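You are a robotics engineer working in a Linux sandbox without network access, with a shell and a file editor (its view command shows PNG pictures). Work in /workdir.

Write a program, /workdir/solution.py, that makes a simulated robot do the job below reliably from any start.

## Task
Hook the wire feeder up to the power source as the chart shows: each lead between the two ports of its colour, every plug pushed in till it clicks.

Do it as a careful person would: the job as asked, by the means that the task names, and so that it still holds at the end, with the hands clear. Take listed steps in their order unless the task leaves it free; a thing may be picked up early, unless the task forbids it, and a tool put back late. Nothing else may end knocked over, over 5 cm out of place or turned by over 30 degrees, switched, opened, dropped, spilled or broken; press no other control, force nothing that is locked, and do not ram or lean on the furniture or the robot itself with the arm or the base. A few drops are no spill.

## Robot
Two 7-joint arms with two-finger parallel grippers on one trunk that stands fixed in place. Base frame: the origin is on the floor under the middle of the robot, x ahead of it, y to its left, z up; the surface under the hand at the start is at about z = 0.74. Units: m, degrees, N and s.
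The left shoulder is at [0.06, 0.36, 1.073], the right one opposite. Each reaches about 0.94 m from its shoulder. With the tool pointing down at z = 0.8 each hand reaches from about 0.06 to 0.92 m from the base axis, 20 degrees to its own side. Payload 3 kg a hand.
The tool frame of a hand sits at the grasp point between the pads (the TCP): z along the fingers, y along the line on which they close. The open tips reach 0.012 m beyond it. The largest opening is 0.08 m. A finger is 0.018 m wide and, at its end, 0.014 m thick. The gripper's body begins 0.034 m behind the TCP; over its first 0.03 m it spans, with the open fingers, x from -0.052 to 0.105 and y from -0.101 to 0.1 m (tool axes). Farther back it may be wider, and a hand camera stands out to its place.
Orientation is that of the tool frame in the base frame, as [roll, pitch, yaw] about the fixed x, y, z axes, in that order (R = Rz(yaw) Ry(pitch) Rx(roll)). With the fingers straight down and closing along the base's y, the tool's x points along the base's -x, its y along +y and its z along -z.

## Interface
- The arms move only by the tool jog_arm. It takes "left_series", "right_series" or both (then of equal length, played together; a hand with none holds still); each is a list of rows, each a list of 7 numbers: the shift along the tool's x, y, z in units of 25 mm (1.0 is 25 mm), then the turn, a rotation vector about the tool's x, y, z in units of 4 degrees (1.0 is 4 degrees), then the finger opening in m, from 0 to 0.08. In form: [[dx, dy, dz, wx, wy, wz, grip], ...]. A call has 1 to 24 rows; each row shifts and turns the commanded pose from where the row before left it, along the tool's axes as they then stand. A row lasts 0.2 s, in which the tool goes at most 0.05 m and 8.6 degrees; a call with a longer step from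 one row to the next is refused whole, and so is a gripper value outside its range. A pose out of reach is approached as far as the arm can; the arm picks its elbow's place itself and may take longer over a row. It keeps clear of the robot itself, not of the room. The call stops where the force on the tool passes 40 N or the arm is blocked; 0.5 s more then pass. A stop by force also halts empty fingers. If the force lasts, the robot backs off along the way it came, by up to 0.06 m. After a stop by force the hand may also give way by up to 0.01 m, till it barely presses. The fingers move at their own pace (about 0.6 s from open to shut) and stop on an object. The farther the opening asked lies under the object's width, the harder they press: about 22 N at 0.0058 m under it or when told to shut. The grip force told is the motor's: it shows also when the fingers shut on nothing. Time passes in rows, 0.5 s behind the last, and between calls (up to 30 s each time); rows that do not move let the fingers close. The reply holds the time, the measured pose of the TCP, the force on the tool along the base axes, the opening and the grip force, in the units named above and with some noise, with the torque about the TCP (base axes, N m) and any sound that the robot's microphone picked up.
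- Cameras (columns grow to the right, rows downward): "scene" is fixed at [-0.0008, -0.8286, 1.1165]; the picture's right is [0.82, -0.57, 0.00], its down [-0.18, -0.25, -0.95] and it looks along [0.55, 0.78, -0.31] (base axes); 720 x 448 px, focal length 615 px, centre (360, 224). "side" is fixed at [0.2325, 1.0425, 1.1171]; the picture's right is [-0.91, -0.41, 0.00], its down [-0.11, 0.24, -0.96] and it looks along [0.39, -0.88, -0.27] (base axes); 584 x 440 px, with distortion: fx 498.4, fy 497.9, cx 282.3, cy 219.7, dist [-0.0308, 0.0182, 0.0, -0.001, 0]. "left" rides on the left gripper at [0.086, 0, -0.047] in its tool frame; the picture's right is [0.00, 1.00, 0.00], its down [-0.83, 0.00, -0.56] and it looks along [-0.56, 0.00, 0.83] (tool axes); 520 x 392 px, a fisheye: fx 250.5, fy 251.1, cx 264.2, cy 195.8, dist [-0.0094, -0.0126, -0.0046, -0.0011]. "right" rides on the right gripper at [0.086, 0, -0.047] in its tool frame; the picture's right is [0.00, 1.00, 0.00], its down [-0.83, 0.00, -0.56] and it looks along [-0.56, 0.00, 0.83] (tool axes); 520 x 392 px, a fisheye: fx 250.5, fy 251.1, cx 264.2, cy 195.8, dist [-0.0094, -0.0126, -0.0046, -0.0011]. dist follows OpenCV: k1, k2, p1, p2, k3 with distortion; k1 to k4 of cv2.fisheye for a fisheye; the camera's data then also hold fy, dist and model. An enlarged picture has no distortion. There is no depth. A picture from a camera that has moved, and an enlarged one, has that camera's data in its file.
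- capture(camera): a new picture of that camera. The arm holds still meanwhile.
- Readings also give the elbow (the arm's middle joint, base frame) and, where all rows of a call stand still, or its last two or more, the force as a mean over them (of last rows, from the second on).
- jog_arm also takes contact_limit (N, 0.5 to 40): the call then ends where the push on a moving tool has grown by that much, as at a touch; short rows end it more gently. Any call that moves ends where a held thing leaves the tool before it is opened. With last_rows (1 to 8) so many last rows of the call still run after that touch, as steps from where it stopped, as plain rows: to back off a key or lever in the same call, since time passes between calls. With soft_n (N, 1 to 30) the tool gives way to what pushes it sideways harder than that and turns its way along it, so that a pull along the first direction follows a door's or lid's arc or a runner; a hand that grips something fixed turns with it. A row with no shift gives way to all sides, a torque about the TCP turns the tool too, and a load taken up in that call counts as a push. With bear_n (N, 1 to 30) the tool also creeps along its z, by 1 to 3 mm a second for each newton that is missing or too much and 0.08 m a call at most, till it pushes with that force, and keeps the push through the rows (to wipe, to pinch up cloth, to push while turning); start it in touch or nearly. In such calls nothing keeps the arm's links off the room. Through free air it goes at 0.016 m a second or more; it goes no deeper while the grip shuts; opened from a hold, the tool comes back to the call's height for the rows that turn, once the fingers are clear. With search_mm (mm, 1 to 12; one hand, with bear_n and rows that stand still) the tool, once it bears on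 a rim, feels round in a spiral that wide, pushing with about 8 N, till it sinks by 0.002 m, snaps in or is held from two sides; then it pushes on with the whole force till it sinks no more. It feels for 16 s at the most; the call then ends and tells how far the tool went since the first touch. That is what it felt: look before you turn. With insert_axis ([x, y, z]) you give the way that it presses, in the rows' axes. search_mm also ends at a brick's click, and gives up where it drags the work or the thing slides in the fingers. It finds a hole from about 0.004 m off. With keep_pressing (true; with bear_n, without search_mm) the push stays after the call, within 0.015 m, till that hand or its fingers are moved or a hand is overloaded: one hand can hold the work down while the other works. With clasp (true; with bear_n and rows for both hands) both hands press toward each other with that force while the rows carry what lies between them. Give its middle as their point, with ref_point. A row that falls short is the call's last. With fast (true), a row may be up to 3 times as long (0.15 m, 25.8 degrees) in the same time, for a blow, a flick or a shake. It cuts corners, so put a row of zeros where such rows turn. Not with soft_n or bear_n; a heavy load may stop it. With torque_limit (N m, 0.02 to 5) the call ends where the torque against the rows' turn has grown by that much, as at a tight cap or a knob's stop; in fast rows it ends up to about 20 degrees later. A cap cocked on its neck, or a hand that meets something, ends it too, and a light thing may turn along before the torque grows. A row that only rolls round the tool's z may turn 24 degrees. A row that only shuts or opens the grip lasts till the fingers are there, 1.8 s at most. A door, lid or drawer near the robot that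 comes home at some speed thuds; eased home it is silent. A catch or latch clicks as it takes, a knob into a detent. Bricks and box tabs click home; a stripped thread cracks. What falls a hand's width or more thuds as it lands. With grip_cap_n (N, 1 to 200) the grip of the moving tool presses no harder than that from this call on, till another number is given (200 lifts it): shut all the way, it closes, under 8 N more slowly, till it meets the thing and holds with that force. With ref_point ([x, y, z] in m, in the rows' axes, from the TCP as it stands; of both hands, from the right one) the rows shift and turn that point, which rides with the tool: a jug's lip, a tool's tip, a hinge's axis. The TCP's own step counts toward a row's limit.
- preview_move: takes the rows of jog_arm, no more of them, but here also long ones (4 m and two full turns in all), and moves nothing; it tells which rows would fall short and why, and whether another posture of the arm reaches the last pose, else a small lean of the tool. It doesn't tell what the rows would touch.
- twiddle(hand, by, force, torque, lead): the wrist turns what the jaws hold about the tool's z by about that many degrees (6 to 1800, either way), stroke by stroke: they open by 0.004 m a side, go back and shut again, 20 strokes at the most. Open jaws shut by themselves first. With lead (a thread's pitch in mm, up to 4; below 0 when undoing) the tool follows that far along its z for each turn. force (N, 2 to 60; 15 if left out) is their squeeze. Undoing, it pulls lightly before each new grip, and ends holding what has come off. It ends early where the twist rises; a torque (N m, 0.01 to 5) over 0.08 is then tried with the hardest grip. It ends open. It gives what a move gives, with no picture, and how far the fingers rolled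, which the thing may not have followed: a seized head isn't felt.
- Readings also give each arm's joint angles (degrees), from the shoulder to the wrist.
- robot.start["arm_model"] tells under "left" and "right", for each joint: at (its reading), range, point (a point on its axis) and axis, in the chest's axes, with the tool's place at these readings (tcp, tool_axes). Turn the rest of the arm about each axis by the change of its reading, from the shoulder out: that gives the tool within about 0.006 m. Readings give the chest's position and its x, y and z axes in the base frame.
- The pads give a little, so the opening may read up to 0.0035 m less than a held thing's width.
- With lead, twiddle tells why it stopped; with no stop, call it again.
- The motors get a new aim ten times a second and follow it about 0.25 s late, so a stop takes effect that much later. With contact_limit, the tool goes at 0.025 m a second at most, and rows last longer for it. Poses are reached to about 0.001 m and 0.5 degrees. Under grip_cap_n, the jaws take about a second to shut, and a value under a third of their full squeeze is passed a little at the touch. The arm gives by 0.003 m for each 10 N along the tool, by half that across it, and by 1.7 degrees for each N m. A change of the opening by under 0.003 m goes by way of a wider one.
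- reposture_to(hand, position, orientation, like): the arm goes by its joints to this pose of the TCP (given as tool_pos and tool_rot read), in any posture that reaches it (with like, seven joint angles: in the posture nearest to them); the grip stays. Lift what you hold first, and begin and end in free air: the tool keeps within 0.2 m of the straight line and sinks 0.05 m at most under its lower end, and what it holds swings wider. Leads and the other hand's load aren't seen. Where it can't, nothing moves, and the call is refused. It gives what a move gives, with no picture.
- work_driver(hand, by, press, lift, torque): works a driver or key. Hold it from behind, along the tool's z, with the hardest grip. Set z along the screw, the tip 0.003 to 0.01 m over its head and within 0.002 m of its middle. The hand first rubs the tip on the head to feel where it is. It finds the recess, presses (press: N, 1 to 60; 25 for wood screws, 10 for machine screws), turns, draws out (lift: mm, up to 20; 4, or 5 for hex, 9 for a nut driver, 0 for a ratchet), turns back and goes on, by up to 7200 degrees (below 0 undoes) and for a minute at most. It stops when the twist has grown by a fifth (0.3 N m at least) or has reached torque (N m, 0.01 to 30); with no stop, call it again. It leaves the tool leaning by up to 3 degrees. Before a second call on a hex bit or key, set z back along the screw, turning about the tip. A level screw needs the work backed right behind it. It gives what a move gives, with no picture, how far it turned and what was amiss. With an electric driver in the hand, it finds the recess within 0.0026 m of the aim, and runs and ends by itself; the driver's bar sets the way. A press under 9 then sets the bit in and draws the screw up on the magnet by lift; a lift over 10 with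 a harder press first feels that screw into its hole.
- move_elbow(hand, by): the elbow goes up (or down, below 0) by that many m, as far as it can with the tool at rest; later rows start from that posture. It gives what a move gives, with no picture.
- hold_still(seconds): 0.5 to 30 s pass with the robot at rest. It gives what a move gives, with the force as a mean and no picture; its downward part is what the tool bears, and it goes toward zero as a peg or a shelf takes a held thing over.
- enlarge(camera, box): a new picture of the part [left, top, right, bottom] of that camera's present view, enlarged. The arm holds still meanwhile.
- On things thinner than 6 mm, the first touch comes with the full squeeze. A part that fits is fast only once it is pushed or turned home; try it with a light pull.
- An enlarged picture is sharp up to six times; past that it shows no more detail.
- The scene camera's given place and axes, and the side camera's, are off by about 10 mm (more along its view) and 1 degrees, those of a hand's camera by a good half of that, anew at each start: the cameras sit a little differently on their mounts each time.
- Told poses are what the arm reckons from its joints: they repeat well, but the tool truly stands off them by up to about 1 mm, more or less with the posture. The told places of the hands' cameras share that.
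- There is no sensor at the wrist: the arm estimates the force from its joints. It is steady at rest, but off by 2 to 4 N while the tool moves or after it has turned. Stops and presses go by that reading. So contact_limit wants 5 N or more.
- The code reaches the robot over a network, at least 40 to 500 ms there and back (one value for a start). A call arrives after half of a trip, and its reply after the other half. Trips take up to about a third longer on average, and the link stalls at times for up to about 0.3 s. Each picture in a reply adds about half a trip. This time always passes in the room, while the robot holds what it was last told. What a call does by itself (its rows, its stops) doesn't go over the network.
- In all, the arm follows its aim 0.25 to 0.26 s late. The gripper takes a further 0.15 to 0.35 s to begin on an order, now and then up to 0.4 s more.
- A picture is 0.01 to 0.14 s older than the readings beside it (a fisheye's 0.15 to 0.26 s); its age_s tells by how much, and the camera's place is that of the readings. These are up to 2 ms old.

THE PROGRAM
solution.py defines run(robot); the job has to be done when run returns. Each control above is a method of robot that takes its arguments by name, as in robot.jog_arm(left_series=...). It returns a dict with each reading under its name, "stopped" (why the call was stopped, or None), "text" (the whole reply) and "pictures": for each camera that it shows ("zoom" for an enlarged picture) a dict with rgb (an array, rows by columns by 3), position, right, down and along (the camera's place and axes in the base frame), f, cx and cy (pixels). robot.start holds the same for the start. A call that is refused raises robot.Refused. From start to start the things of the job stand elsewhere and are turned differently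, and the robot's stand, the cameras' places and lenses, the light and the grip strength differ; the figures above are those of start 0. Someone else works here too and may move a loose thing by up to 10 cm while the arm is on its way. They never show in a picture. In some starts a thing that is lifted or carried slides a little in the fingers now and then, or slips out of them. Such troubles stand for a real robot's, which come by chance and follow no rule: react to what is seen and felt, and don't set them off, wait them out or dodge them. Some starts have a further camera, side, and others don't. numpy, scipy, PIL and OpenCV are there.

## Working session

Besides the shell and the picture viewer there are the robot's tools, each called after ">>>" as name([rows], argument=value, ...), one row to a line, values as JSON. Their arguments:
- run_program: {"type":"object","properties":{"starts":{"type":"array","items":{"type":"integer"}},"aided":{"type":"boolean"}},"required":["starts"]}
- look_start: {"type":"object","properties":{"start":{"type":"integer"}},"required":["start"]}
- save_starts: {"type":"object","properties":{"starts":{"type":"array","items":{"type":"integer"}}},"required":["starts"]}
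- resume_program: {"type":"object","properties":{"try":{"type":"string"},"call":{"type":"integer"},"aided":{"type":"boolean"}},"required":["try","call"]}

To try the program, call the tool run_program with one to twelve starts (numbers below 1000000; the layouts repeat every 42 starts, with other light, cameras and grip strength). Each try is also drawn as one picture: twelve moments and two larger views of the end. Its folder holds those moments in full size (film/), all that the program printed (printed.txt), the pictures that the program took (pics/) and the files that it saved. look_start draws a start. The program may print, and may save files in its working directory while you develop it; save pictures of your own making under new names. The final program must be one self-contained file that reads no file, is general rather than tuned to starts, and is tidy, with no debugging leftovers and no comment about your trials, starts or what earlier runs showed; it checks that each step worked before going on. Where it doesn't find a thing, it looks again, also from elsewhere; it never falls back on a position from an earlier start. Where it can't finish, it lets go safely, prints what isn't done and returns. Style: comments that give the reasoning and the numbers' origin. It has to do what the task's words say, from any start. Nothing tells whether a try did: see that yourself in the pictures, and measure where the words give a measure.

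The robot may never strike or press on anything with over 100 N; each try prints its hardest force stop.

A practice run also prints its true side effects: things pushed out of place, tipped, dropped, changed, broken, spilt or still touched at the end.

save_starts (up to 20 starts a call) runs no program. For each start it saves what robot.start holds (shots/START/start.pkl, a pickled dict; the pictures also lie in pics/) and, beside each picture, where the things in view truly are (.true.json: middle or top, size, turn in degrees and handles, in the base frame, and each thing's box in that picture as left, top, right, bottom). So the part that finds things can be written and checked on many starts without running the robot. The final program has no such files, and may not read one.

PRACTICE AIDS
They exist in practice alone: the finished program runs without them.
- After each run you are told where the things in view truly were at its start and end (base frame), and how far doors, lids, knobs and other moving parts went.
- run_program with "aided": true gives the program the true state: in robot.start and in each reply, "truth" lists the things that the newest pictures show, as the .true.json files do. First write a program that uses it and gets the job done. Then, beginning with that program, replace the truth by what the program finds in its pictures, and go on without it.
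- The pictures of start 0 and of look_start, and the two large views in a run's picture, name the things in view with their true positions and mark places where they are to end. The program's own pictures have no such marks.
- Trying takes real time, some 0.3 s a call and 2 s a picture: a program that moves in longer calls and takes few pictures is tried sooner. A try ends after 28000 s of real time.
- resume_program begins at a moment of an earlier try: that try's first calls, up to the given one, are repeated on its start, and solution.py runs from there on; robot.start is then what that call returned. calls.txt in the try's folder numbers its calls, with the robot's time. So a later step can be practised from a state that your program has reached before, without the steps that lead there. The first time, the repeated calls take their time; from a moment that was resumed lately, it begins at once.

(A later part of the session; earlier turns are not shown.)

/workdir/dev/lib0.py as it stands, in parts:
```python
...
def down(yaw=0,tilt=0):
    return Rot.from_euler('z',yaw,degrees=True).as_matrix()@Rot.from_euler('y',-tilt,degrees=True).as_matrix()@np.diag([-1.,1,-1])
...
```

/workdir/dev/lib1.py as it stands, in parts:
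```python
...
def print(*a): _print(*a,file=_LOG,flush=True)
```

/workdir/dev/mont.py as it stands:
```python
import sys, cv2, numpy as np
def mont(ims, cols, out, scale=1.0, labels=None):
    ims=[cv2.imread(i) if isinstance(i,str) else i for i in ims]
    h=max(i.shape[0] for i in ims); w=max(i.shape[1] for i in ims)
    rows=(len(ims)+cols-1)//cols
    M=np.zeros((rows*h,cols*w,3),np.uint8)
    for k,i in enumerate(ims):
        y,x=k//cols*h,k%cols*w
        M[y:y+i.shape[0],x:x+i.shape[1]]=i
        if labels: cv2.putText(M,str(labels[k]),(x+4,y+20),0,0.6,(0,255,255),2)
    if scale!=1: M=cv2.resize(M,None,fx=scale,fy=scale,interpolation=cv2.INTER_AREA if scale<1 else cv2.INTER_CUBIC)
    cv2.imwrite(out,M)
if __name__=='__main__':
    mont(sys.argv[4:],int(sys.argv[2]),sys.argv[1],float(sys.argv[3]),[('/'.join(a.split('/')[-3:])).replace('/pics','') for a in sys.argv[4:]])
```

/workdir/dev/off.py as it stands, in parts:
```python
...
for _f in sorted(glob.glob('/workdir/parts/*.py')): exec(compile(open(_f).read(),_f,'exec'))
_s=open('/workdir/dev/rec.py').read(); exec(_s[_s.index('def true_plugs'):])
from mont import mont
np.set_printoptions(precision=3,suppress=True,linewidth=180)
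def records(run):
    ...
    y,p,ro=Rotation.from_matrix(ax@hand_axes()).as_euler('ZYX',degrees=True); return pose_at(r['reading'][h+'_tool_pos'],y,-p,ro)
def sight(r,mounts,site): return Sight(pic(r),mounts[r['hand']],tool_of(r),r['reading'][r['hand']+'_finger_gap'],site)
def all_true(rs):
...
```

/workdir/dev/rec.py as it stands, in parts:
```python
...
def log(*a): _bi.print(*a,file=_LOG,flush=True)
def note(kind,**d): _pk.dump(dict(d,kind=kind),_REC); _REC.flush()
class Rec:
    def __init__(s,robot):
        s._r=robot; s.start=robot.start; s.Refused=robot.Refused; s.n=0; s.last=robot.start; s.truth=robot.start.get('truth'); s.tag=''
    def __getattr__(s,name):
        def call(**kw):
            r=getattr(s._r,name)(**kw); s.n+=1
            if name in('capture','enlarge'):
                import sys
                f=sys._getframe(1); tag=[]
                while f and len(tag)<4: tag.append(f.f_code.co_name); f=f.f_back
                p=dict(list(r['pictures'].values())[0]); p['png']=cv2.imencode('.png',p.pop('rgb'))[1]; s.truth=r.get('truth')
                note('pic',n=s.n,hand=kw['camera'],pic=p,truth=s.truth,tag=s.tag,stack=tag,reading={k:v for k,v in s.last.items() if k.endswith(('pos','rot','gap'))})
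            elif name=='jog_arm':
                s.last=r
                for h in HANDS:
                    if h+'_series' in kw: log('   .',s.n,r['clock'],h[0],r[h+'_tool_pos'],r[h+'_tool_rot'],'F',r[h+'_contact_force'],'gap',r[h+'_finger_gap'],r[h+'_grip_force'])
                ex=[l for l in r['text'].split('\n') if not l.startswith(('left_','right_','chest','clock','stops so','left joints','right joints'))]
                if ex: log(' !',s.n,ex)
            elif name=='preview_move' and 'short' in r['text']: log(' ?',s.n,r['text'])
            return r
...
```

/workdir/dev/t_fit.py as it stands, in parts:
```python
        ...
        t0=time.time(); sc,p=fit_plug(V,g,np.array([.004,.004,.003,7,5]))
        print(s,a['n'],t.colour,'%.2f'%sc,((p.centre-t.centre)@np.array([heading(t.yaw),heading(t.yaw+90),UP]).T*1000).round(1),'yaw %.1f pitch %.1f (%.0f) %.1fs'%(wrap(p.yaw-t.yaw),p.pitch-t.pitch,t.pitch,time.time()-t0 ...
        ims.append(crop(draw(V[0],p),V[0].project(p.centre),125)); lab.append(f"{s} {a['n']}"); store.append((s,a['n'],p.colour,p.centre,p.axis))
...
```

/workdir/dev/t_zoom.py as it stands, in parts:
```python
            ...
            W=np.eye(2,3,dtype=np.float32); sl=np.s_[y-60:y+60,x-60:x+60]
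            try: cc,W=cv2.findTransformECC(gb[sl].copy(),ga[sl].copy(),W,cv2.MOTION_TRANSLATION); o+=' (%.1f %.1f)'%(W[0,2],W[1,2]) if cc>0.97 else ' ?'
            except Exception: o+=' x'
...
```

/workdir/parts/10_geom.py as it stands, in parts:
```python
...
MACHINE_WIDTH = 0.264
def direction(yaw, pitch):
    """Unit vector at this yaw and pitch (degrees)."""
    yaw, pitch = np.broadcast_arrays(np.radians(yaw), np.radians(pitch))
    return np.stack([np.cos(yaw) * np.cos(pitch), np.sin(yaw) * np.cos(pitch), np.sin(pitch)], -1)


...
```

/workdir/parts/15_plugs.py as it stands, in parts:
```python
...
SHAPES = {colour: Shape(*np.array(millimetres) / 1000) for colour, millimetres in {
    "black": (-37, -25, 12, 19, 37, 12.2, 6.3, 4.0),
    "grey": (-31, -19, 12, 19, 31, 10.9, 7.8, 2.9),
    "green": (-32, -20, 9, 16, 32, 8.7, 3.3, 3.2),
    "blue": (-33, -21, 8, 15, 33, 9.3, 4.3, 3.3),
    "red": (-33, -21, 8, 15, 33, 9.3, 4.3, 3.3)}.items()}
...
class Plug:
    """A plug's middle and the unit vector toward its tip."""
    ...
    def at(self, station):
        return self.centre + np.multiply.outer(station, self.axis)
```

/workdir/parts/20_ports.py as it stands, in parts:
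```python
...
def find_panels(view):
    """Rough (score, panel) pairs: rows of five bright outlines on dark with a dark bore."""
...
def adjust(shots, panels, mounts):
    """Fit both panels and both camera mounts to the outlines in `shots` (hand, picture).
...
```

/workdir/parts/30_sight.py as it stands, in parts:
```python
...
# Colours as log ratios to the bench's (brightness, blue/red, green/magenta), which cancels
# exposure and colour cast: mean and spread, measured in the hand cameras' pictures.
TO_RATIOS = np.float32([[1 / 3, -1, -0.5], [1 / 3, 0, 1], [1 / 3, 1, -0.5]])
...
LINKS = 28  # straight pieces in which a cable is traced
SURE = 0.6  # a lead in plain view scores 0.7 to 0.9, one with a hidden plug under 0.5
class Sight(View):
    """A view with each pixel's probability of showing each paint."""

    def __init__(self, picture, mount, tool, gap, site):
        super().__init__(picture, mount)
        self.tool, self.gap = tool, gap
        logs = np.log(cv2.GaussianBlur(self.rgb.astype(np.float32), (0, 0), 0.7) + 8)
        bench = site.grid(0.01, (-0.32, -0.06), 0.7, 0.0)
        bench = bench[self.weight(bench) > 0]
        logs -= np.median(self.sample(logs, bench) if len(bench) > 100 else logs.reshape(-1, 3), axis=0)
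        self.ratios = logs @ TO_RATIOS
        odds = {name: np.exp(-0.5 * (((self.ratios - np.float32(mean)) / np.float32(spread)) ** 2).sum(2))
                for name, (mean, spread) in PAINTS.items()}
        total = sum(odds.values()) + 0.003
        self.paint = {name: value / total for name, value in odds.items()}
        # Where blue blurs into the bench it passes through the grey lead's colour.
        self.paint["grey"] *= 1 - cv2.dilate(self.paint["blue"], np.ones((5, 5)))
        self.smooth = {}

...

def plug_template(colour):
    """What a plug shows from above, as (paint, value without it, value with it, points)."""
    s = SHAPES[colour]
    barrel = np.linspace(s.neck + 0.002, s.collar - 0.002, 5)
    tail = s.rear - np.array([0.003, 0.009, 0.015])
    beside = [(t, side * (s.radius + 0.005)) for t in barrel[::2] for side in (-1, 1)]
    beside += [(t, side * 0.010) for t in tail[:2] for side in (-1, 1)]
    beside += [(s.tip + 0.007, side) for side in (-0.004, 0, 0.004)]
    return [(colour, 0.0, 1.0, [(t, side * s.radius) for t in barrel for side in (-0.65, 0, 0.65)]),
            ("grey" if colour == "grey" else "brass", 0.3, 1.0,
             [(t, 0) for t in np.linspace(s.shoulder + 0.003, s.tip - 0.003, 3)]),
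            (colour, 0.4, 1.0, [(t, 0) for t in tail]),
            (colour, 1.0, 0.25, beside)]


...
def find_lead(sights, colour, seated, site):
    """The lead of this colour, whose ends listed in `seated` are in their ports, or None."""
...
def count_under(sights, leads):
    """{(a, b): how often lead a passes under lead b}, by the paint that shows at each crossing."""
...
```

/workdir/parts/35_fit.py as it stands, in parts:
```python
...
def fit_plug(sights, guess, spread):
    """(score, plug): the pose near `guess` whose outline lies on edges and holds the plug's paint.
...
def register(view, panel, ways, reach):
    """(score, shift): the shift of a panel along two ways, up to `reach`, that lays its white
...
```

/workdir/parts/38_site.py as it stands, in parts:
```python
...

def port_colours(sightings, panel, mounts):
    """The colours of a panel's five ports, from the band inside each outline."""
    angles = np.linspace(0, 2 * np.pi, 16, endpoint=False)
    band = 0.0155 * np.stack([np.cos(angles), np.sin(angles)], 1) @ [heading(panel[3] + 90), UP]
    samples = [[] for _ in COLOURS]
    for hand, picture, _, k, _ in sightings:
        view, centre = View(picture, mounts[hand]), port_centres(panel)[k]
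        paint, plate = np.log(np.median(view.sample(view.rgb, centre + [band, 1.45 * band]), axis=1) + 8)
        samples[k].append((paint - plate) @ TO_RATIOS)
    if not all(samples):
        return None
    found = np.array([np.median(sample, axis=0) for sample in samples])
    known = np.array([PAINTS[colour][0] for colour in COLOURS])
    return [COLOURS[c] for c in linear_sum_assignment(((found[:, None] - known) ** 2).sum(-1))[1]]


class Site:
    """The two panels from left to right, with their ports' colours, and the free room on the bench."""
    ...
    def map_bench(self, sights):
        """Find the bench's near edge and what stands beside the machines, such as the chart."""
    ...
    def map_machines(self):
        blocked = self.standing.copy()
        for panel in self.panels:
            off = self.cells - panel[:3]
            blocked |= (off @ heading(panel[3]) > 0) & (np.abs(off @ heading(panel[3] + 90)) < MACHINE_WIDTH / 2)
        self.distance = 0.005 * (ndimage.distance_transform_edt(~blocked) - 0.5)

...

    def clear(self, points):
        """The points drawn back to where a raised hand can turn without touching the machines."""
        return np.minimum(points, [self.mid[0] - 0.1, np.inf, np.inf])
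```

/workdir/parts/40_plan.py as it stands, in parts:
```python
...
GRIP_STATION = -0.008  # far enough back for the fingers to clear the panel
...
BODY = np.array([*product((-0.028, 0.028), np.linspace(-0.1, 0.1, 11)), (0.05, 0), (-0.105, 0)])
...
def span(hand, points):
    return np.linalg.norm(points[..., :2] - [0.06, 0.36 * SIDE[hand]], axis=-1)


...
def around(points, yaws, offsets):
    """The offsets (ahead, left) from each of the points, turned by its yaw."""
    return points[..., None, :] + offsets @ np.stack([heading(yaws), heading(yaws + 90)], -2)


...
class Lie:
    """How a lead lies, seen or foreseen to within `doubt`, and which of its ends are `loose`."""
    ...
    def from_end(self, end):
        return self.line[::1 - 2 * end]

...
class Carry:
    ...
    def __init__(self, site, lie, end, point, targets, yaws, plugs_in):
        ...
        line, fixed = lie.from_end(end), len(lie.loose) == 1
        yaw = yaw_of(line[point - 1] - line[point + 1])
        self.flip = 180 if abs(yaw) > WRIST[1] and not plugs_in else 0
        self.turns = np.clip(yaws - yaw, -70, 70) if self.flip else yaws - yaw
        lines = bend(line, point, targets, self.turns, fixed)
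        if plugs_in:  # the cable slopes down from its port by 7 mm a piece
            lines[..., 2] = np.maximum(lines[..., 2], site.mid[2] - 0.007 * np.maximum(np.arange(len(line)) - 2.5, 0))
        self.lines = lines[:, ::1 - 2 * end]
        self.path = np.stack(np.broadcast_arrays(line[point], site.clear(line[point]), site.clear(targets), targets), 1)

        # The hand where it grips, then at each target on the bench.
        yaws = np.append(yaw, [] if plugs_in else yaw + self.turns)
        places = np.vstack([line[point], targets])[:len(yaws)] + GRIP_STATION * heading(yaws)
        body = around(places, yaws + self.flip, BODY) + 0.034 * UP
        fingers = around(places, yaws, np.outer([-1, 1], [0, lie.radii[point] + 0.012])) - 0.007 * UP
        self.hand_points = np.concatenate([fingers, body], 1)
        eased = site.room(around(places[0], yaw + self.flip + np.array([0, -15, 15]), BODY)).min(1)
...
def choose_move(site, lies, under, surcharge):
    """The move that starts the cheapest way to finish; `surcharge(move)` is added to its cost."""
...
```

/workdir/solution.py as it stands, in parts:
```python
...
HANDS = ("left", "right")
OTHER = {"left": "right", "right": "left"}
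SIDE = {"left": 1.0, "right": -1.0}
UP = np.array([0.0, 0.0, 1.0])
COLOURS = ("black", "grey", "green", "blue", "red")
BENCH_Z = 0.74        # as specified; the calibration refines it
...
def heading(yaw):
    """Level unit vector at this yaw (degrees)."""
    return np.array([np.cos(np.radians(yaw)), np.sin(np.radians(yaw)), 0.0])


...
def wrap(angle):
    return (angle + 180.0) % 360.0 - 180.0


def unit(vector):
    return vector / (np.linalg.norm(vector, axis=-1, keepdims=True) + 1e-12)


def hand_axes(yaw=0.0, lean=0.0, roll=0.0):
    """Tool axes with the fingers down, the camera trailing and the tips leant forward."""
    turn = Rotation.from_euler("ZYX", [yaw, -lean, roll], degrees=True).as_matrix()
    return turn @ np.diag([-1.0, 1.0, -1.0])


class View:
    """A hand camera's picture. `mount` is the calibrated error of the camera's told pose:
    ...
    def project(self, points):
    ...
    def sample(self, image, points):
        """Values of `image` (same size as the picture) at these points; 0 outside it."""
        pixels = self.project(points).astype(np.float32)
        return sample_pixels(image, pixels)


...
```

View /tmp/a.png

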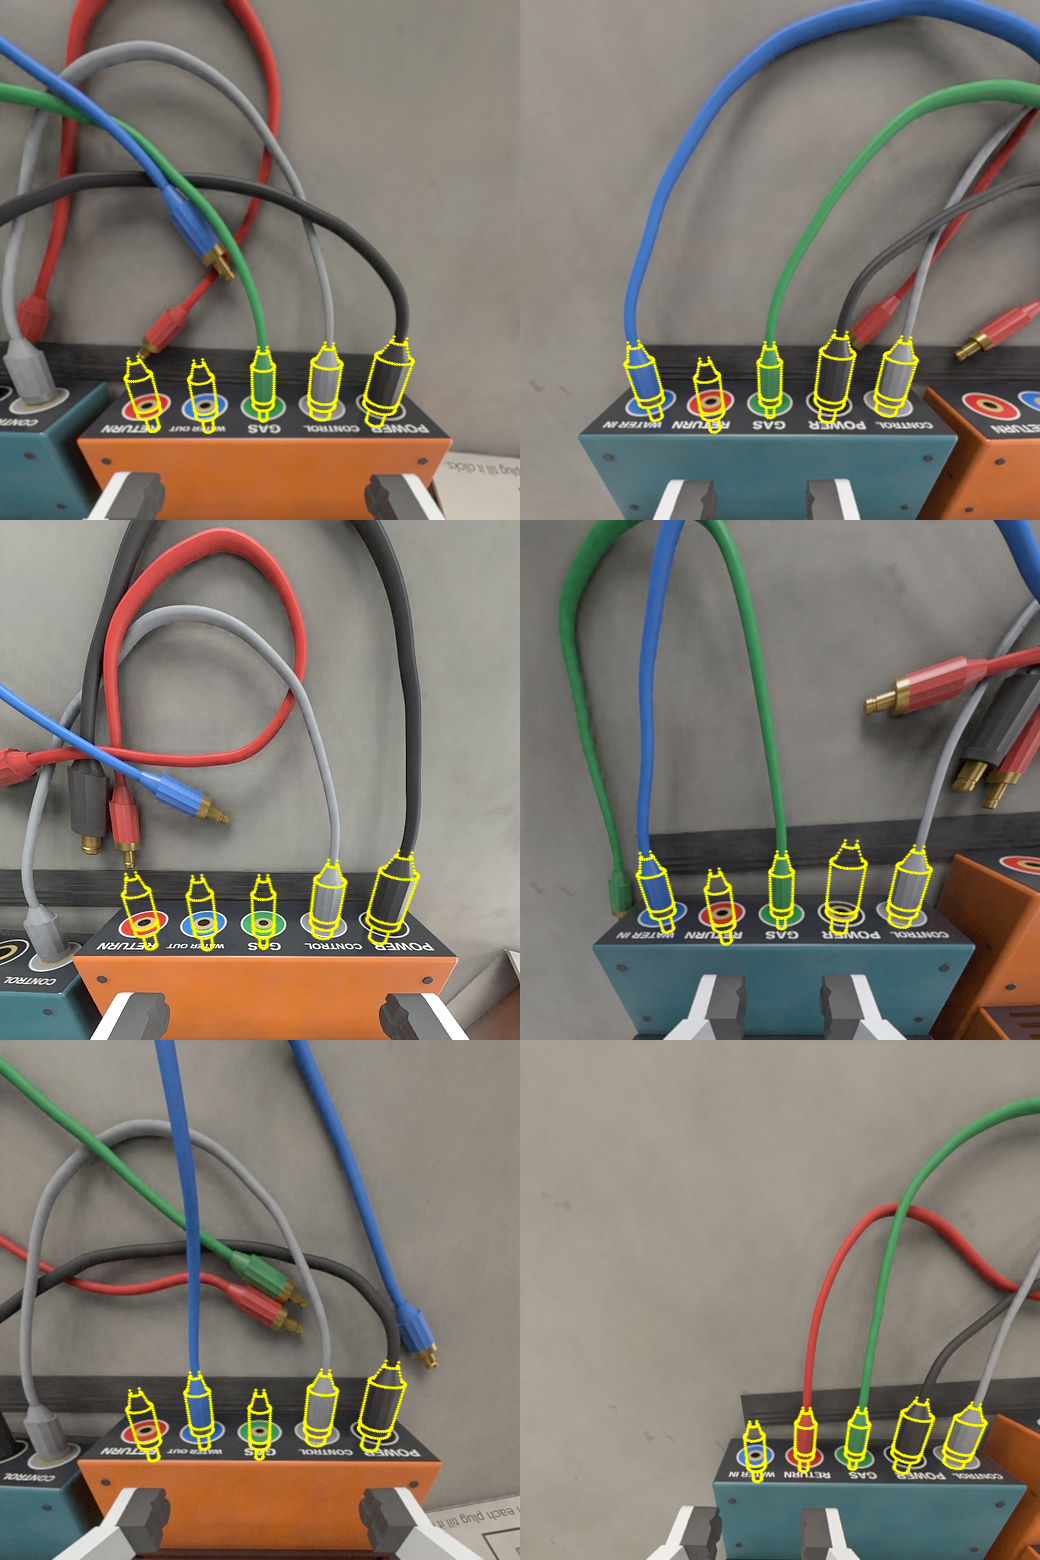

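```bash
cd /workdir; cat > parts/50_arms.py <<'E'


# ---------------------------------------------------------------- arms

def pose_at(position, yaw=0.0, lean=0.0, roll=0.0):
    return np.array([*position, yaw, lean, roll], float)


def at_height(pose, z):
    return pose + pose_at((z - pose[2]) * UP)


class Arms:
    """Moves the hands through poses (x, y, z, yaw, lean, roll). jog_arm's rows are relative
    to the commanded pose, so that is tracked here as `aim`."""

    def __init__(self, robot):
        self.robot, self.reading, self.sounds = robot, dict(robot.start), Counter()
        self.aim = {hand: np.zeros(6) for hand in HANDS}
        self.aim = {hand: self.measured(hand) for hand in HANDS}
        self.opening = dict.fromkeys(HANDS, 0.08)

    def call(self, control, **arguments):
        reply = getattr(self.robot, control)(**arguments)
        self.reading.update(reply)
        self.sounds.update(sound for sound in ("snap", "pop") if sound in str(reply.get("heard")))
        return reply

    def measured(self, hand):
        axes = Rotation.from_euler("xyz", self.reading[hand + "_tool_rot"], degrees=True).as_matrix()
        yaw, pitch, roll = Rotation.from_matrix(axes @ hand_axes()).as_euler("ZYX", degrees=True)
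        yaw = self.aim[hand][3] + wrap(yaw - self.aim[hand][3])
        return pose_at(self.reading[hand + "_tool_pos"], yaw, -pitch, roll)

    def gap(self, hand):
        return self.reading[hand + "_finger_gap"]

    def force(self, hand):
        return np.array(self.reading[hand + "_contact_force"], float)

    def rows(self, hand, path):
        rows = []
        for start, end in zip(path, path[1:]):
            axes = hand_axes(*start[3:])
            turn = Rotation.from_matrix(axes.T @ hand_axes(*end[3:])).as_rotvec(degrees=True)
            rows.append([*((end - start)[:3] @ axes / 0.025).tolist(), *(turn / 4).tolist(), float(self.opening[hand])])
        return rows

    def divide(self, goals, step, turn):
        """Poses by hand and row, so that the hands arrive at their goals together."""
        path = [np.array([self.aim[hand] for hand in goals])]
        for poses in zip(*goals.values()):
            change = poses - path[-1]
            count = max(1, *np.linalg.norm(change[:, :3], axis=1) / step, *np.abs(change[:, 3:]).sum(1) / turn)
            path += list(np.linspace(path[-1], poses, int(np.ceil(count)) + 1)[1:])
        return dict(zip(goals, map(list, zip(*path))))

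    def reaches(self, hand, *poses):
        """Whether the arm can go through these poses from where it is."""
        rows = self.rows(hand, self.divide({hand: poses}, 0.3, 45)[hand])
        return "fall short" not in self.call("preview_move", **{hand + "_series": rows})["text"]

    def move_hands(self, goals, step=0.045, settle=0, pressing=False, **options):
        """Take each hand in `goals` through its list of poses. True unless a call was stopped."""
        paths = {hand: path + path[-1:] * settle for hand, path in self.divide(goals, step, 8).items()}
        stopped = False
        for first in range(0, max(map(len, paths.values())) - 1, 24):
            series = {hand + "_series": self.rows(hand, path[first:first + 25]) for hand, path in paths.items()}
            stopped = stopped or self.call("jog_arm", **series, **options)["stopped"]
        for hand, path in paths.items():  # only a hand that presses stays short of its aim
            self.aim[hand] = path[-1] if pressing and not stopped else self.measured(hand)
        return not stopped

    def move(self, hand, *poses, **options):
        return self.move_hands({hand: poses}, **options)

    def grip(self, hand, opening):
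        self.opening[hand] = opening
        self.move(hand, self.aim[hand])
E
cat > parts/60_job.py <<'E'


# ---------------------------------------------------------------- the job

LEAN = 5.0            # lifts the front of the gripper's body over the machines' low front step
CARRY_HEIGHT = 0.095  # over the bench: a held plug passes above the seated ones
STAND_OFF = 0.015     # of a plug's tip from its port while it is measured
PLAY = 0.010          # of the open fingers round a plug; more would touch the next port's plug


class GiveUp(Exception):
    pass


class Job:
    def __init__(self, robot):
        self.arms = Arms(robot)
        self.mounts = {hand: np.zeros(6) for hand in HANDS}
        self.cameras = {}     # by hand: a picture and the pose at which it was taken
        self.site = None
        self.seated = set()   # (colour, end) of the plugs that have clicked in
        self.history = []     # (move, whether it worked)

    # ------------------------------------------------------------ looking

    def capture(self, hand):
        picture = self.arms.call("capture", camera=hand)["pictures"][hand]
        self.cameras[hand] = picture, self.arms.measured(hand)
        return picture

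    def look(self, hand, point=None, pixels=None):
        """A sight from this hand: all of its view, or so many pixels round a point, enlarged."""
        pose = self.arms.measured(hand)
        if point is None:
            picture = self.capture(hand)
        else:
            picture, then = self.cameras[hand]
            point = then[:3] + hand_axes(*then[3:]) @ ((point - pose[:3]) @ hand_axes(*pose[3:]))
            corner = np.clip(View(picture, self.mounts[hand]).project(point) - pixels / 2,
                             0, np.array(picture["rgb"].shape[1::-1]) - pixels).astype(int)
            box = [*corner.tolist(), *(corner + pixels).tolist()]
            picture = self.arms.call("enlarge", camera=hand, box=box)["pictures"]["zoom"]
        return Sight(picture, self.mounts[hand], pose, self.arms.gap(hand), self.site)

    def go(self, hand, pose, *later, settle=3):
        """Move one hand while the other gets out of its way, and of its way to the `later` poses."""
        other = OTHER[hand]
        aside = max(0.3, *(SIDE[other] * p[1] + 0.38 for p in (pose, *later)))
        return self.arms.move_hands({hand: [pose], other: [pose_at([0.38, SIDE[other] * aside, 1.0])]}, settle=settle)

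    def find_machines(self):
        """Rough panels from left to right, and the pictures that show them."""
        found = []
        for x, y, lean in ((0.4, -0.05, 10), (0.36, 0.1, 20), (0.36, -0.2, 20)):
            poses = {hand: pose_at([x, y + 0.22 * SIDE[hand], 1.0], lean=lean) for hand in HANDS}
            # The hands may start over the machines, so they come back before they come down.
            self.arms.move_hands({hand: [at_height(pose, max(self.arms.aim[hand][2], 1.0)), pose]
                                  for hand, pose in poses.items()}, settle=3)
            shots = [(hand, self.capture(hand)) for hand in HANDS]
            found += [pair for hand, picture in shots for pair in find_panels(View(picture, self.mounts[hand]))]
            panels = [panel for score, panel in sorted(found, key=lambda pair: -pair[0]) if score > 0.5]
            for panel in panels[1:]:
                if abs(panel[1] - panels[0][1]) > 0.9 * MACHINE_WIDTH:
                    return sorted([panels[0], panel], key=lambda p: -p[1]), shots
        raise GiveUp("the two machines' ports were not found")

    def calibrate(self):
        """The cameras' told poses are 6 mm off and a bore forgives 1.5 mm. Pictures of the ports
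        from well-spread hand orientations give both the ports' places and the cameras' errors."""
        for _ in range(3):
            panels, shots = self.find_machines()
            for hand, panel in zip(HANDS, panels):
                for yaw, lean, roll, back, up in ((0, -12, 0, 0.12, 0.14), (30, 12, 25, 0.14, 0.11), (0, 30, 0, 0.14, 0.11),
                                                  (-30, 12, -25, 0.14, 0.11), (0, 12, 0, 0.08, 0.06)):
                    yaw += panel[3]
                    self.go(hand, pose_at(panel[:3] - back * heading(yaw) + up * UP, yaw, lean, roll))
                    shots.append((hand, self.capture(hand)))
            panels, mounts, sightings = adjust(shots, panels, self.mounts)
            colours = [port_colours([s for s in sightings if s[2] == m], panels[m], mounts) for m in (0, 1)]
            log("CAL", panels, mounts, len(sightings), colours); note("cal", panels=panels, mounts=mounts)  # DEV
            if all(colours) and len(sightings) >= 30:
                self.site, self.mounts = Site(panels, colours), mounts
                return
        raise GiveUp("the ports could not be measured")

    def look_down(self, back, aside, lean):
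        """A sight from each hand, high over the bench."""
        x, y, z = self.site.mid[0] - back, self.site.mid[1], self.site.bench + 0.22
        self.arms.opening = dict.fromkeys(HANDS, 0.08)
        self.arms.move_hands({hand: [pose_at([x, y + SIDE[hand] * aside, z], lean=lean)] for hand in HANDS}, settle=3)
        return [self.look(hand) for hand in HANDS]

    def survey(self):
        """The leads by colour, and the (lower, upper) pairs of those that cross."""
        site, sights, leads = self.site, [], {}
        for count, station in enumerate(((0.135, 0.16, -25), (0.16, 0.4, -20), (0.22, 0.26, -10))):
            sights += self.look_down(*station)
            if site.edge is None:
                if not count:
                    continue
                site.map_bench(sights)
                note("site", edge=site.edge, standing=site.standing)  # DEV
            if not count:
                site.follow_panels(sights)
            for colour in COLOURS:
                ends = [end for end in (0, 1) if (colour, end) in self.seated]
                leads[colour] = find_lead(sights, colour, ends, site)
            if all(lead and lead.score > SURE or not self.loose(colour) for colour, lead in leads.items()):
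                break
        leads = {colour: lead for colour, lead in leads.items() if lead}
        return leads, set(count_under(sights, leads))

    def loose(self, colour):
        return tuple(end for end in (0, 1) if (colour, end) not in self.seated)

    def locate(self, hand, plug, flip, later):
        """The exact pose of a plug on the bench from two close looks, or None if it has gone."""
        site, yaw = self.site, wrap(plug.yaw + flip)
        spots = around(plug.centre, yaw, np.array(list(product((0.03, 0, -0.03), (0.055, -0.055)))))
        room = np.minimum(site.room(around(spots, yaw, BODY)).min(1), 0.02) - np.maximum(span(hand, spots) - 0.74, 0)
        self.arms.opening[hand], sights = 0.05, []
        for pose in (at_height(pose_at(spots[room.argmax()], yaw, -6), site.bench + 0.125),
                     at_height(self.grip_pose(plug, flip), site.bench + 0.08)):
            if not self.go(hand, pose, plug.centre, *later):
                return None
            sights.append(self.look(hand, plug.centre, 200))
        score, found = fit_plug(sights, plug, [0.004, 0.004, 0.003, 7, 5])
        log("LOCATE %.2f paint %.2f" % (score, painted(sights, found)), (found.centre - plug.centre) * 1000, versus(found)); note("locate", guess=vars_of(plug), found=vars_of(found))  # DEV
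        return found if score > 0.42 and painted(sights, found) > 0.5 else None

    def measure_held(self, hand, plug, end):
        """The pose of the held plug in front of its port, or None. A hand's own camera looks along
        the plug, so the other hand's looks from the side, over the plugs next to it. Both
        pictures are tied to the outlines on the panel, which cancels the arms' errors."""
        other, panel = OTHER[hand], self.site.panels[end]
        inward, yaw = heading(panel[3]), panel[3] - 58 * SIDE[other]
        self.arms.opening[other] = 0.08
        self.arms.move(other, pose_at(plug.at(0.025) - 0.3 * direction(yaw, -17), yaw, 10), settle=3)
        sights = [self.look(other, plug.at(0.02), 88), self.look(hand, plug.centre, 170)]
        for sight, way in zip(sights, (inward, np.cross(UP, inward))):
            score, shift = register(sight, panel, np.array([way, UP]), 0.004)
            log("  REG %.2f" % score, shift * 1000)  # DEV
            if score > 0.25:
                sight.position = sight.position - shift
        score, found = fit_plug(sights, plug, [0.003, 0.001, 0.002, 2, 6])
        log("HELD %.2f paint %.2f" % (score, painted(sights[1:], found)), (found.at(found.shape.tip) - plug.at(plug.shape.tip)) * 1000, "yaw %.1f pitch %.1f" % (found.yaw - panel[3], found.pitch), versus(found)); note("held", guess=vars_of(plug), found=vars_of(found), panel=panel)  # DEV
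        return found if score > 0.38 and painted(sights[1:], found) > 0.4 else None

    # ------------------------------------------------------------ handling

    def grip_pose(self, plug, flip):
        """The pose that grips a plug from above. Near a machine the hand may stand askew, as the
        closing fingers turn the plug square."""
        place = plug.at(GRIP_STATION) + 0.002 * UP
        place[2] = max(place[2], self.site.bench + 0.0148)  # the tips then just clear the bench
        askew = np.array([0, -8, 8, -15, 15, -22, 22])
        yaws = wrap(plug.yaw + flip) + askew
        room = np.minimum(self.site.room(around(place, yaws, BODY)).min(1), 0.006)
        return pose_at(place, yaws[room.argmax()], LEAN + np.clip(-plug.pitch if flip else plug.pitch, -20, 25))

    def holds(self, hand, width):
        """The pads give up to 3.5 mm; a plug caught askew or with a cable reads wider."""
        return -0.0035 < self.arms.gap(hand) - width < 0.002

    def take(self, hand, pose, width):
        """Come down on something this wide and shut the fingers. Whether they hold it."""
        arms = self.arms
        arms.opening[hand] = width + PLAY
        arms.move(hand, at_height(pose, max(pose[2] + 0.04, self.site.bench + 0.075)), settle=2)
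        if not arms.move(hand, pose, step=0.005, contact_limit=8):
            log("BLOCKED", (arms.aim[hand] - pose)[:3] * 1000)  # DEV
            arms.move(hand, arms.aim[hand] + pose_at(0.001 * UP))
        if arms.aim[hand][2] - pose[2] > 0.01:
            return False
        arms.grip(hand, 0.0)
        log("GRIP %.1f" % (1000 * (arms.gap(hand) - width)))  # DEV
        return self.holds(hand, width)

    def let_go(self, hand):
        arms = self.arms
        if arms.opening[hand] == 0:
            arms.grip(hand, max(arms.gap(hand), 0.012) + PLAY)
        arms.move(hand, at_height(arms.aim[hand], max(arms.aim[hand][2], BENCH_Z + 0.13)), step=0.025)

    def route(self, start, goal):
        """Up, back from the machines, and across to over the goal."""
        turning = pose_at(self.site.drawn_back(start[:3], goal[:3]), *start[3:])
        return [at_height(pose, self.site.bench + CARRY_HEIGHT) for pose in (start, turning, goal)]

    def carry(self, hand, goal, width):
        return self.arms.move(hand, *self.route(self.arms.aim[hand], goal), step=0.025) and self.arms.gap(hand) > width / 2

    def put_down(self, hand, pose, width):
        if not self.carry(hand, pose, width):
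            return False
        self.arms.move(hand, pose + pose_at(0.035 * UP), step=0.02)
        self.arms.move(hand, pose + pose_at(0.001 * UP), step=0.005, contact_limit=8)
        return True

    def line_up(self, hand, plug, end):
        """The pose that brings the held plug's tip, level and square, to the mouth of its port, or
        None if the plug sits too badly in the fingers for that. `plug` is its expected pose."""
        arms, home, port = self.arms, self.site.home(plug.colour, end), self.site.port(plug.colour, end)
        for _ in range(3):
            plug = self.measure_held(hand, plug, end)
            if plug is None or not self.holds(hand, 2 * plug.shape.radius):
                return None
            pose = arms.measured(hand)
            mouth = pose_at(port, pose[3] + np.clip(home.yaw - plug.yaw, -4, 4), np.clip(pose[4] - plug.pitch, -5, 18))
            mouth[:3] += port - moved(plug, pose, mouth).at(plug.shape.tip)
            lined_up = moved(plug, pose, mouth)
            # The fingers reach 9 mm ahead of the TCP and must not meet the panel before the plug does.
            if abs(lined_up.pitch) > 4 or (lined_up.at(plug.shape.shoulder) - mouth[:3]) @ home.axis < 0.013:
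                return None
            if abs(mouth[4] - pose[4]) < 5:
                return mouth
            arms.move(hand, mouth - pose_at(STAND_OFF * home.axis), step=0.01)
            plug = moved(plug, pose, arms.measured(hand))
        return None

    def enter(self, hand, mouth, inward):
        """Feel for the bore round the pose `mouth`. Returns the pose at its true mouth and the
        force reading in free air, or None. The rim resists with 9 N, the bore with 3 to 5."""
        arms, ways = self.arms, np.array([np.cross(UP, inward), UP])
        for offset in ((0, 0), (0, 1), (0, -1), (1, 0), (-1, 0), (1, 1), (-1, -1), (-1, 1), (1, -1), (0, 2), (0, -2)):
            start = mouth + pose_at(0.0015 * np.array(offset) @ ways)
            arms.move(hand, start - pose_at(0.006 * inward), step=0.01)
            arms.move(hand, start - pose_at(0.003 * inward), settle=2)
            free = arms.force(hand)
            for aim in np.arange(0.002, 0.0081, 0.002):
                if not arms.move(hand, start + pose_at(aim * inward), pressing=True):
                    return None
                depth, force = (arms.measured(hand) - start)[:3] @ inward, (free - arms.force(hand)) @ inward
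                log("  ENTER", offset, "%.1f %.1f" % (depth * 1000, force))  # DEV
                if depth > 0.003 and force < 8:
                    return start, free
                if force >= 8:
                    break
            arms.move(hand, start - pose_at(0.004 * inward))
        return None

    def push(self, hand, inward, free):
        """Push the held plug along its bore, over the catch (9 to 15 N). Whether it clicked."""
        arms, start, snaps = self.arms, self.arms.aim[hand], self.arms.sounds["snap"]
        limit = min(arms.reading[hand + "_grip_force"] - 3, 24)  # beyond this the fingers slide
        for _ in range(16):
            load = arms.force(hand) - free
            force, clicked = -load @ inward, arms.sounds["snap"] > snaps
            log("  PUSH %.1f" % (1000 * (arms.measured(hand) - start)[:3] @ inward), load, clicked)  # DEV
            if clicked and force > 13:
                break
            # The arm bends aside as it pushes, which would jam the plug: give way to side loads.
            aside = load + force * inward
            step = 0.00025 * unit(aside) * np.clip(np.linalg.norm(aside) - 1.5, 0, 4)
            step += inward * np.clip((limit - force) / 3000, 0, 0.0025)  # the arm's stiffness is 3 N/mm
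            if not arms.move(hand, arms.aim[hand] + pose_at(step), pressing=True):
                break
        arms.move(hand, arms.measured(hand))
        return arms.sounds["snap"] > snaps

    def plug_in(self, hand, plug, end):
        """Take the plug that the hand has just gripped to its port and push it home."""
        arms, home, grip = self.arms, self.site.home(plug.colour, end), self.arms.aim[hand]
        ready = self.ready_pose(plug.colour, end)
        ready[2] += (grip[:3] - plug.at(GRIP_STATION))[2]
        if not (self.carry(hand, ready, 2 * plug.shape.radius) and arms.move(hand, ready, step=0.015)):
            return False
        for _ in range(2):
            mouth = self.line_up(hand, moved(plug, grip, arms.measured(hand)), end)
            if mouth is None:
                break
            entered = self.enter(hand, mouth, home.axis)
            if entered and self.push(hand, home.axis, entered[1]):
                return True
            out = (mouth - arms.aim[hand])[:3] @ home.axis - STAND_OFF
            arms.move(hand, arms.aim[hand] + pose_at(out * home.axis), step=0.005)
        return False

    def ready_pose(self, colour, end):
        home, shape = self.site.home(colour, end), SHAPES[colour]
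        return pose_at(home.at(GRIP_STATION + shape.shoulder - shape.tip - STAND_OFF), home.yaw, LEAN)

    def perform(self, move, lie):
        """Carry out a planned move, leaving the hand open and raised. Whether it worked."""
        arms, hand, line, k = self.arms, move.hand, lie.from_end(move.end), move.point
        piece, width = Plug(move.colour, line[k], line[k - 1] - line[k + 1]), 2 * lie.radii[k]
        grip = self.grip_pose(piece, move.flip)
        if move.target is None:
            goal = self.ready_pose(move.colour, move.end)
        else:
            goal = self.grip_pose(Plug(move.colour, move.target, heading(piece.yaw + move.turn)), move.flip)
        self.go(hand, at_height(pose_at(grip[:3], grip[3]), self.site.bench + 0.14), goal, settle=0)
        if not arms.reaches(hand, grip, *self.route(grip, goal), goal):
            return False
        if k == 1:
            piece = self.locate(hand, piece, move.flip, [goal])
        done = False
        if piece and self.take(hand, self.grip_pose(piece, move.flip), width):
            grip = arms.aim[hand]
            done = self.plug_in(hand, piece, move.end) if move.target is None else self.put_down(hand, goal, width)
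            if not done and arms.gap(hand) > 0.003:
                self.put_down(hand, grip, 0.006)
        self.let_go(hand)
        return done

    def inspect(self):
        """Look at all ports from close by, press home what stands proud, and note what is seated."""
        arms, site = self.arms, self.site
        for end, hand in enumerate(HANDS):
            panel = site.panels[end]
            inward = heading(panel[3])
            arms.opening[hand] = 0.08
            self.go(hand, pose_at(panel[:3] - 0.03 * inward + 0.11 * UP, panel[3], -5))
            sight = self.look(hand, panel[:3] - 0.02 * inward, 350)
            sight.position = sight.position - register(sight, panel, np.eye(3)[:2], 0.012)[1]
            for colour in COLOURS:
                home = site.home(colour, end)
                score, plug = fit_plug([sight], home, [0.004, 0.0005, 0.0005, 1, 1])
                proud = (home.centre - plug.centre) @ inward
                log("INSPECT", colour, end, "%.2f %.2f %.1f" % (score, painted([sight], plug), proud * 1000))  # DEV
                if score < 0.45 or painted([sight], plug) < 0.6 or proud < -0.004:
                    self.seated.discard((colour, end))
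                elif proud > 0.0035 or (colour, end) not in self.seated:  # the catch is 5 mm from home
                    self.press_home(plug, end)

    def press_home(self, plug, end):
        """Push on a plug that is in its bore. It is seated if it clicks, or was home and stays put."""
        hand, home = min(HANDS, key=lambda hand: span(hand, plug.centre)), self.site.home(plug.colour, end)
        pose = pose_at(plug.at(GRIP_STATION) + 0.004 * UP, home.yaw, LEAN)
        self.seated.discard((plug.colour, end))
        self.go(hand, pose + pose_at(0.08 * UP), settle=0)
        if self.take(hand, pose, 2 * plug.shape.radius):
            if self.push(hand, home.axis, self.arms.force(hand)) or (home.centre - plug.centre) @ home.axis < 0.0035:
                self.seated.add((plug.colour, end))
        self.let_go(hand)

    # ------------------------------------------------------------ the whole

    def surcharge(self, move, leads):
        """Steers the plan away from leads seen badly and from going round in circles."""
        same = [(past, worked) for past, worked in self.history if past[:2] == move[:2]]
        kind = (move.point, move.target is None)
        failures = sum(not worked and (past.point, past.target is None) == kind for past, worked in same[-3:])
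        shifts = sum(past.target is not None for past, _ in same) * (move.target is not None)
        return 0.7 * failures ** 2 + 0.4 * shifts + 20 * max(SURE - leads[move.colour].score, 0)

    def work(self):
        self.calibrate()
        pops = 0
        for _ in range(45):  # a layout takes 12 to 20 moves
            if self.arms.reading["clock"] > TIME_CAP: break  # DEV
            if len(self.seated) == 10 or self.arms.sounds["pop"] > pops:
                pops = self.arms.sounds["pop"]
                self.inspect()
                if len(self.seated) == 10:
                    return
            leads, under = self.survey()
            lies = {colour: Lie(colour, lead.line[[0, 1, *range(2, LINKS + 3, 2), -2, -1]], self.loose(colour), 0.004)
                    for colour, lead in leads.items()}
            move = choose_move(self.site, list(lies.values()), under, lambda move: self.surcharge(move, leads))
            log_plan(self, leads, under, move)  # DEV
            if move is None:
                raise GiveUp("no loose plug was found within reach")
            worked = self.perform(move, lies[move.colour])
            log("RESULT", worked)  # DEV
            self.history.append((move, worked))
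            if worked and move.target is None:
                self.seated.add((move.colour, move.end))
        raise GiveUp("too many attempts")

    def stand_clear(self):
        for hand in HANDS:
            self.let_go(hand)
        self.arms.move_hands({hand: [pose_at([0.36, 0.3 * SIDE[hand], 1.04])] for hand in HANDS})


def run(robot):
    robot = Rec(robot)  # DEV
    job = Job(robot)
    try:
        job.work()
        print("All ten plugs have clicked into the ports of their colours.")
    except (GiveUp, robot.Refused) as reason:
        missing = [f"{colour} at the {('left', 'right')[end]} machine" for colour in COLOURS for end in job.loose(colour)]
        print(f"Stopped: {reason}. Not plugged in: {', '.join(missing) or 'none, but unchecked'}.")
    job.stand_clear()
E
python - <<'E'
p='/workdir/parts/38_site.py'; s=open(p).read()
s=s[:s.index("    def clear(self")]+'''    def follow_panels(self, sights):
        """The machines stand loose, so keep track of them in a sight of each."""
        for panel, sight in zip(self.panels, sights):
            score, shift = register(sight, panel, np.eye(3)[:2], 0.012)
            log("  PANEL %.2f" % score, shift * 1000)  # DEV
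            if score > 0.6 and np.linalg.norm(shift) > 0.003:
                panel[:3] += shift
                self.map_machines()

    def drawn_back(self, start, goals):
        """The point behind `start` from which a raised hand can swing across to each goal."""
        x = np.minimum(start[0], np.maximum(goals[..., :1], self.mid[0] - 0.1))
        return start + (x - start[0]) * [1, 0, 0]
'''
open(p,'w').write(s)
p='/workdir/parts/40_plan.py'; s=open(p).read()
s=s.replace("site.clear(line[point]), site.clear(targets), targets)","site.drawn_back(line[point], targets), targets)")
open(p,'w').write(s)
p='/workdir/parts/15_plugs.py'; s=open(p).read()
s+='''

def moved(plug, start, end):
    """A held plug after the hand has gone from one pose to the other."""
    turn = hand_axes(*end[3:]) @ hand_axes(*start[3:]).T
    return Plug(plug.colour, end[:3] + turn @ (plug.centre - start[:3]), turn @ plug.axis)
'''
open(p,'w').write(s)
p='/workdir/parts/30_sight.py'; s=open(p).read()
s=s.replace('''def plug_template(''','''def painted(sights, plug):
    """How much of this plug's body shows its paint."""
    body = plug.at(np.linspace(plug.shape.rear + 0.003, plug.shape.collar - 0.003, 8))
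    return float(np.mean([sight.sample(sight.paint[plug.colour], body) for sight in sights]))


def plug_template(''')
open(p,'w').write(s)
p='/workdir/parts/20_ports.py'; s=open(p).read()
import re
s=re.sub(r'\bseen\b','sightings',s); open(p,'w').write(s)
p='/workdir/dev/rec.py'; s=open(p).read()
s=s.replace("s.tag=''\n","s.tag=''; globals()['_R']=s\n").replace("r[h+'_grip_force'])","r[h+'_grip_force'],'J',[round(j) for j in r[h+'_joint angles']])")
s=s.replace("def true_plugs",'''TIME_CAP=1500
def vars_of(p): return (p.colour,p.centre,p.axis)
def versus(p):
    T=[q for q in true_plugs(_R.truth) if q.colour==p.colour and np.linalg.norm(q.centre-p.centre)<0.05]
    if not T: return 'true?'
    q=min(T,key=lambda q:np.linalg.norm(q.centre-p.centre))
    return 'err %s %.0f %.0f'%(((p.centre-q.centre)*1000).round(1),wrap(p.yaw-q.yaw),p.pitch-q.pitch)
def log_plan(job,leads,under,m):
    note('plan',n=_R.n,leads={c:(l.line,l.score) for c,l in leads.items()},under=under,seated=set(job.seated),move=m and tuple(m),panels=[p.copy() for p in job.site.panels],history=[(tuple(a),b) for a,b in job.history])
    if m: log('PLAN',_R.n,_R.last['clock'],f"{dict(black='K',grey='G',green='N',blue='U',red='R')[m.colour]}{m.end}"+('' if m.target is None else '~' if m.point==1 else f't{m.point}'),m.hand,'%.1f/%.1f'%choose_move.last[:2],[f'{c}:{l.score:.2f}' for c,l in leads.items() if l.score<SURE])
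def true_plugs''')
open(p,'w').write(s)
p='/workdir/dev/off.py'; s=open(p).read()
s=s.replace("from mont import mont","from mont import mont\nlog=note=lambda *a,**k:None"); open(p,'w').write(s)
E
cat > build.sh <<'E'
cd /workdir
if [ "$1" = final ]; then cat parts/*.py | grep -v '# DEV' > solution.py; else cat parts/*.py dev/rec.py > solution.py; fi
python -m py_compile solution.py && wc -l solution.py
E
bash build.sh
```

```text
1342 solution.py
```

```bash
cd /workdir; cat > dev/ed.py <<'E'
def edit(name,*pairs):
    import glob
    p=glob.glob(f'/workdir/parts/{name}*')[0] if not name.startswith('/') else name; s=open(p).read()
    for a,b in zip(pairs[::2],pairs[1::2]):
        if isinstance(a,tuple):
            i=s.index(a[0]); j=s.index(a[1],i) if a[1] else len(s); s=s[:i]+b+s[j:]
        else:
            assert s.count(a)==1,(s.count(a),a); s=s.replace(a,b)
    open(p,'w').write(s)
E
cd dev; python - <<'E'
from ed import edit
edit('50','''            rows.append([*((end - start)[:3] @ axes / 0.025).tolist(), *(turn / 4).tolist(), float(self.opening[hand])])''',
'''            rows.append(np.round([*(end - start)[:3] @ axes / 0.025, *turn / 4, self.opening[hand]], 5).tolist())''')
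edit('30','''    """A view with each pixel's probability of showing each paint."""

    def __init__(self, picture, mount, tool, gap, site):''','''    """A view with each pixel's probability of showing each paint. `bench_logs` is the bench's
    colour to this camera, for a picture that shows too little of it."""

    def __init__(self, picture, mount, tool, gap, site, bench_logs):''',
'''        logs -= np.median(self.sample(logs, bench) if len(bench) > 100 else logs.reshape(-1, 3), axis=0)
        self.ratios = logs @ TO_RATIOS''','''        self.bench_logs = np.median(self.sample(logs, bench), axis=0) if len(bench) > 100 else bench_logs
        self.ratios = (logs - self.bench_logs) @ TO_RATIOS''')
edit('60','''        self.site = None
''','''        self.bench_logs = {}  # by hand
        self.site = None
''',
'''        return Sight(picture, self.mounts[hand], pose, self.arms.gap(hand), self.site)
''','''        sight = Sight(picture, self.mounts[hand], pose, self.arms.gap(hand), self.site, self.bench_logs.get(hand))
        self.bench_logs.setdefault(hand, sight.bench_logs)
        return sight

    def travel(self, poses, settle=3):
        """Move raised hands to these poses, round the machines' front corners."""
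        limit = np.append(self.site.mid[0] - 0.03 if self.site else np.inf, np.full(5, np.inf))
        return self.arms.move_hands({hand: [np.minimum(self.arms.aim[hand], limit), np.minimum(pose, limit), pose]
                                     for hand, pose in poses.items()}, settle=settle)
''',
'''        return self.arms.move_hands({hand: [pose], other: [pose_at([0.38, SIDE[other] * aside, 1.0])]}, settle=settle)''',
'''        return self.travel({hand: pose, other: pose_at([0.38, SIDE[other] * aside, 1.0])}, settle)''',
'''        self.arms.move_hands({hand: [pose_at([x, y + SIDE[hand] * aside, z], lean=lean)] for hand in HANDS}, settle=3)''',
'''        self.travel({hand: pose_at([x, y + SIDE[hand] * aside, z], lean=lean) for hand in HANDS})''',
'''    def take(self, hand, pose, width):
        """Come down on something this wide and shut the fingers. Whether they hold it."""
        arms = self.arms
        arms.opening[hand] = width + PLAY
''','''    def take(self, hand, pose, axis, width):
        """Come down on something of this axis and width and shut the fingers. Whether they hold it."""
        arms = self.arms
        arms.opening[hand] = width + PLAY + 0.02 * abs(axis @ heading(pose[3] + 90))
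''',
"self.grip_pose(piece, move.flip), width):","self.grip_pose(piece, move.flip), piece.axis, width):",
"self.take(hand, pose, 2 * plug","self.take(hand, pose, plug.axis, 2 * plug")
edit('50','''            count = max(1, *np.linalg''','''            count = max(*np.linalg''','''        return dict(zip(goals, map(list, zip(*path))))''','''        return dict(zip(goals, map(list, zip(*path))))''',
'''        self.move(hand, self.aim[hand])''','''        self.move(hand, settle=1)''')
edit('/workdir/dev/off.py',"r['hand']+'_finger_gap'],site)","r['hand']+'_finger_gap'],site,ref)","def sight(r,mounts,site)","def sight(r,mounts,site,ref=None)")
E
sed -i 's/^TIME_CAP=.*/TIME_CAP=330/' rec.py; bash ../build.sh
```

```text
1352 solution.py
```

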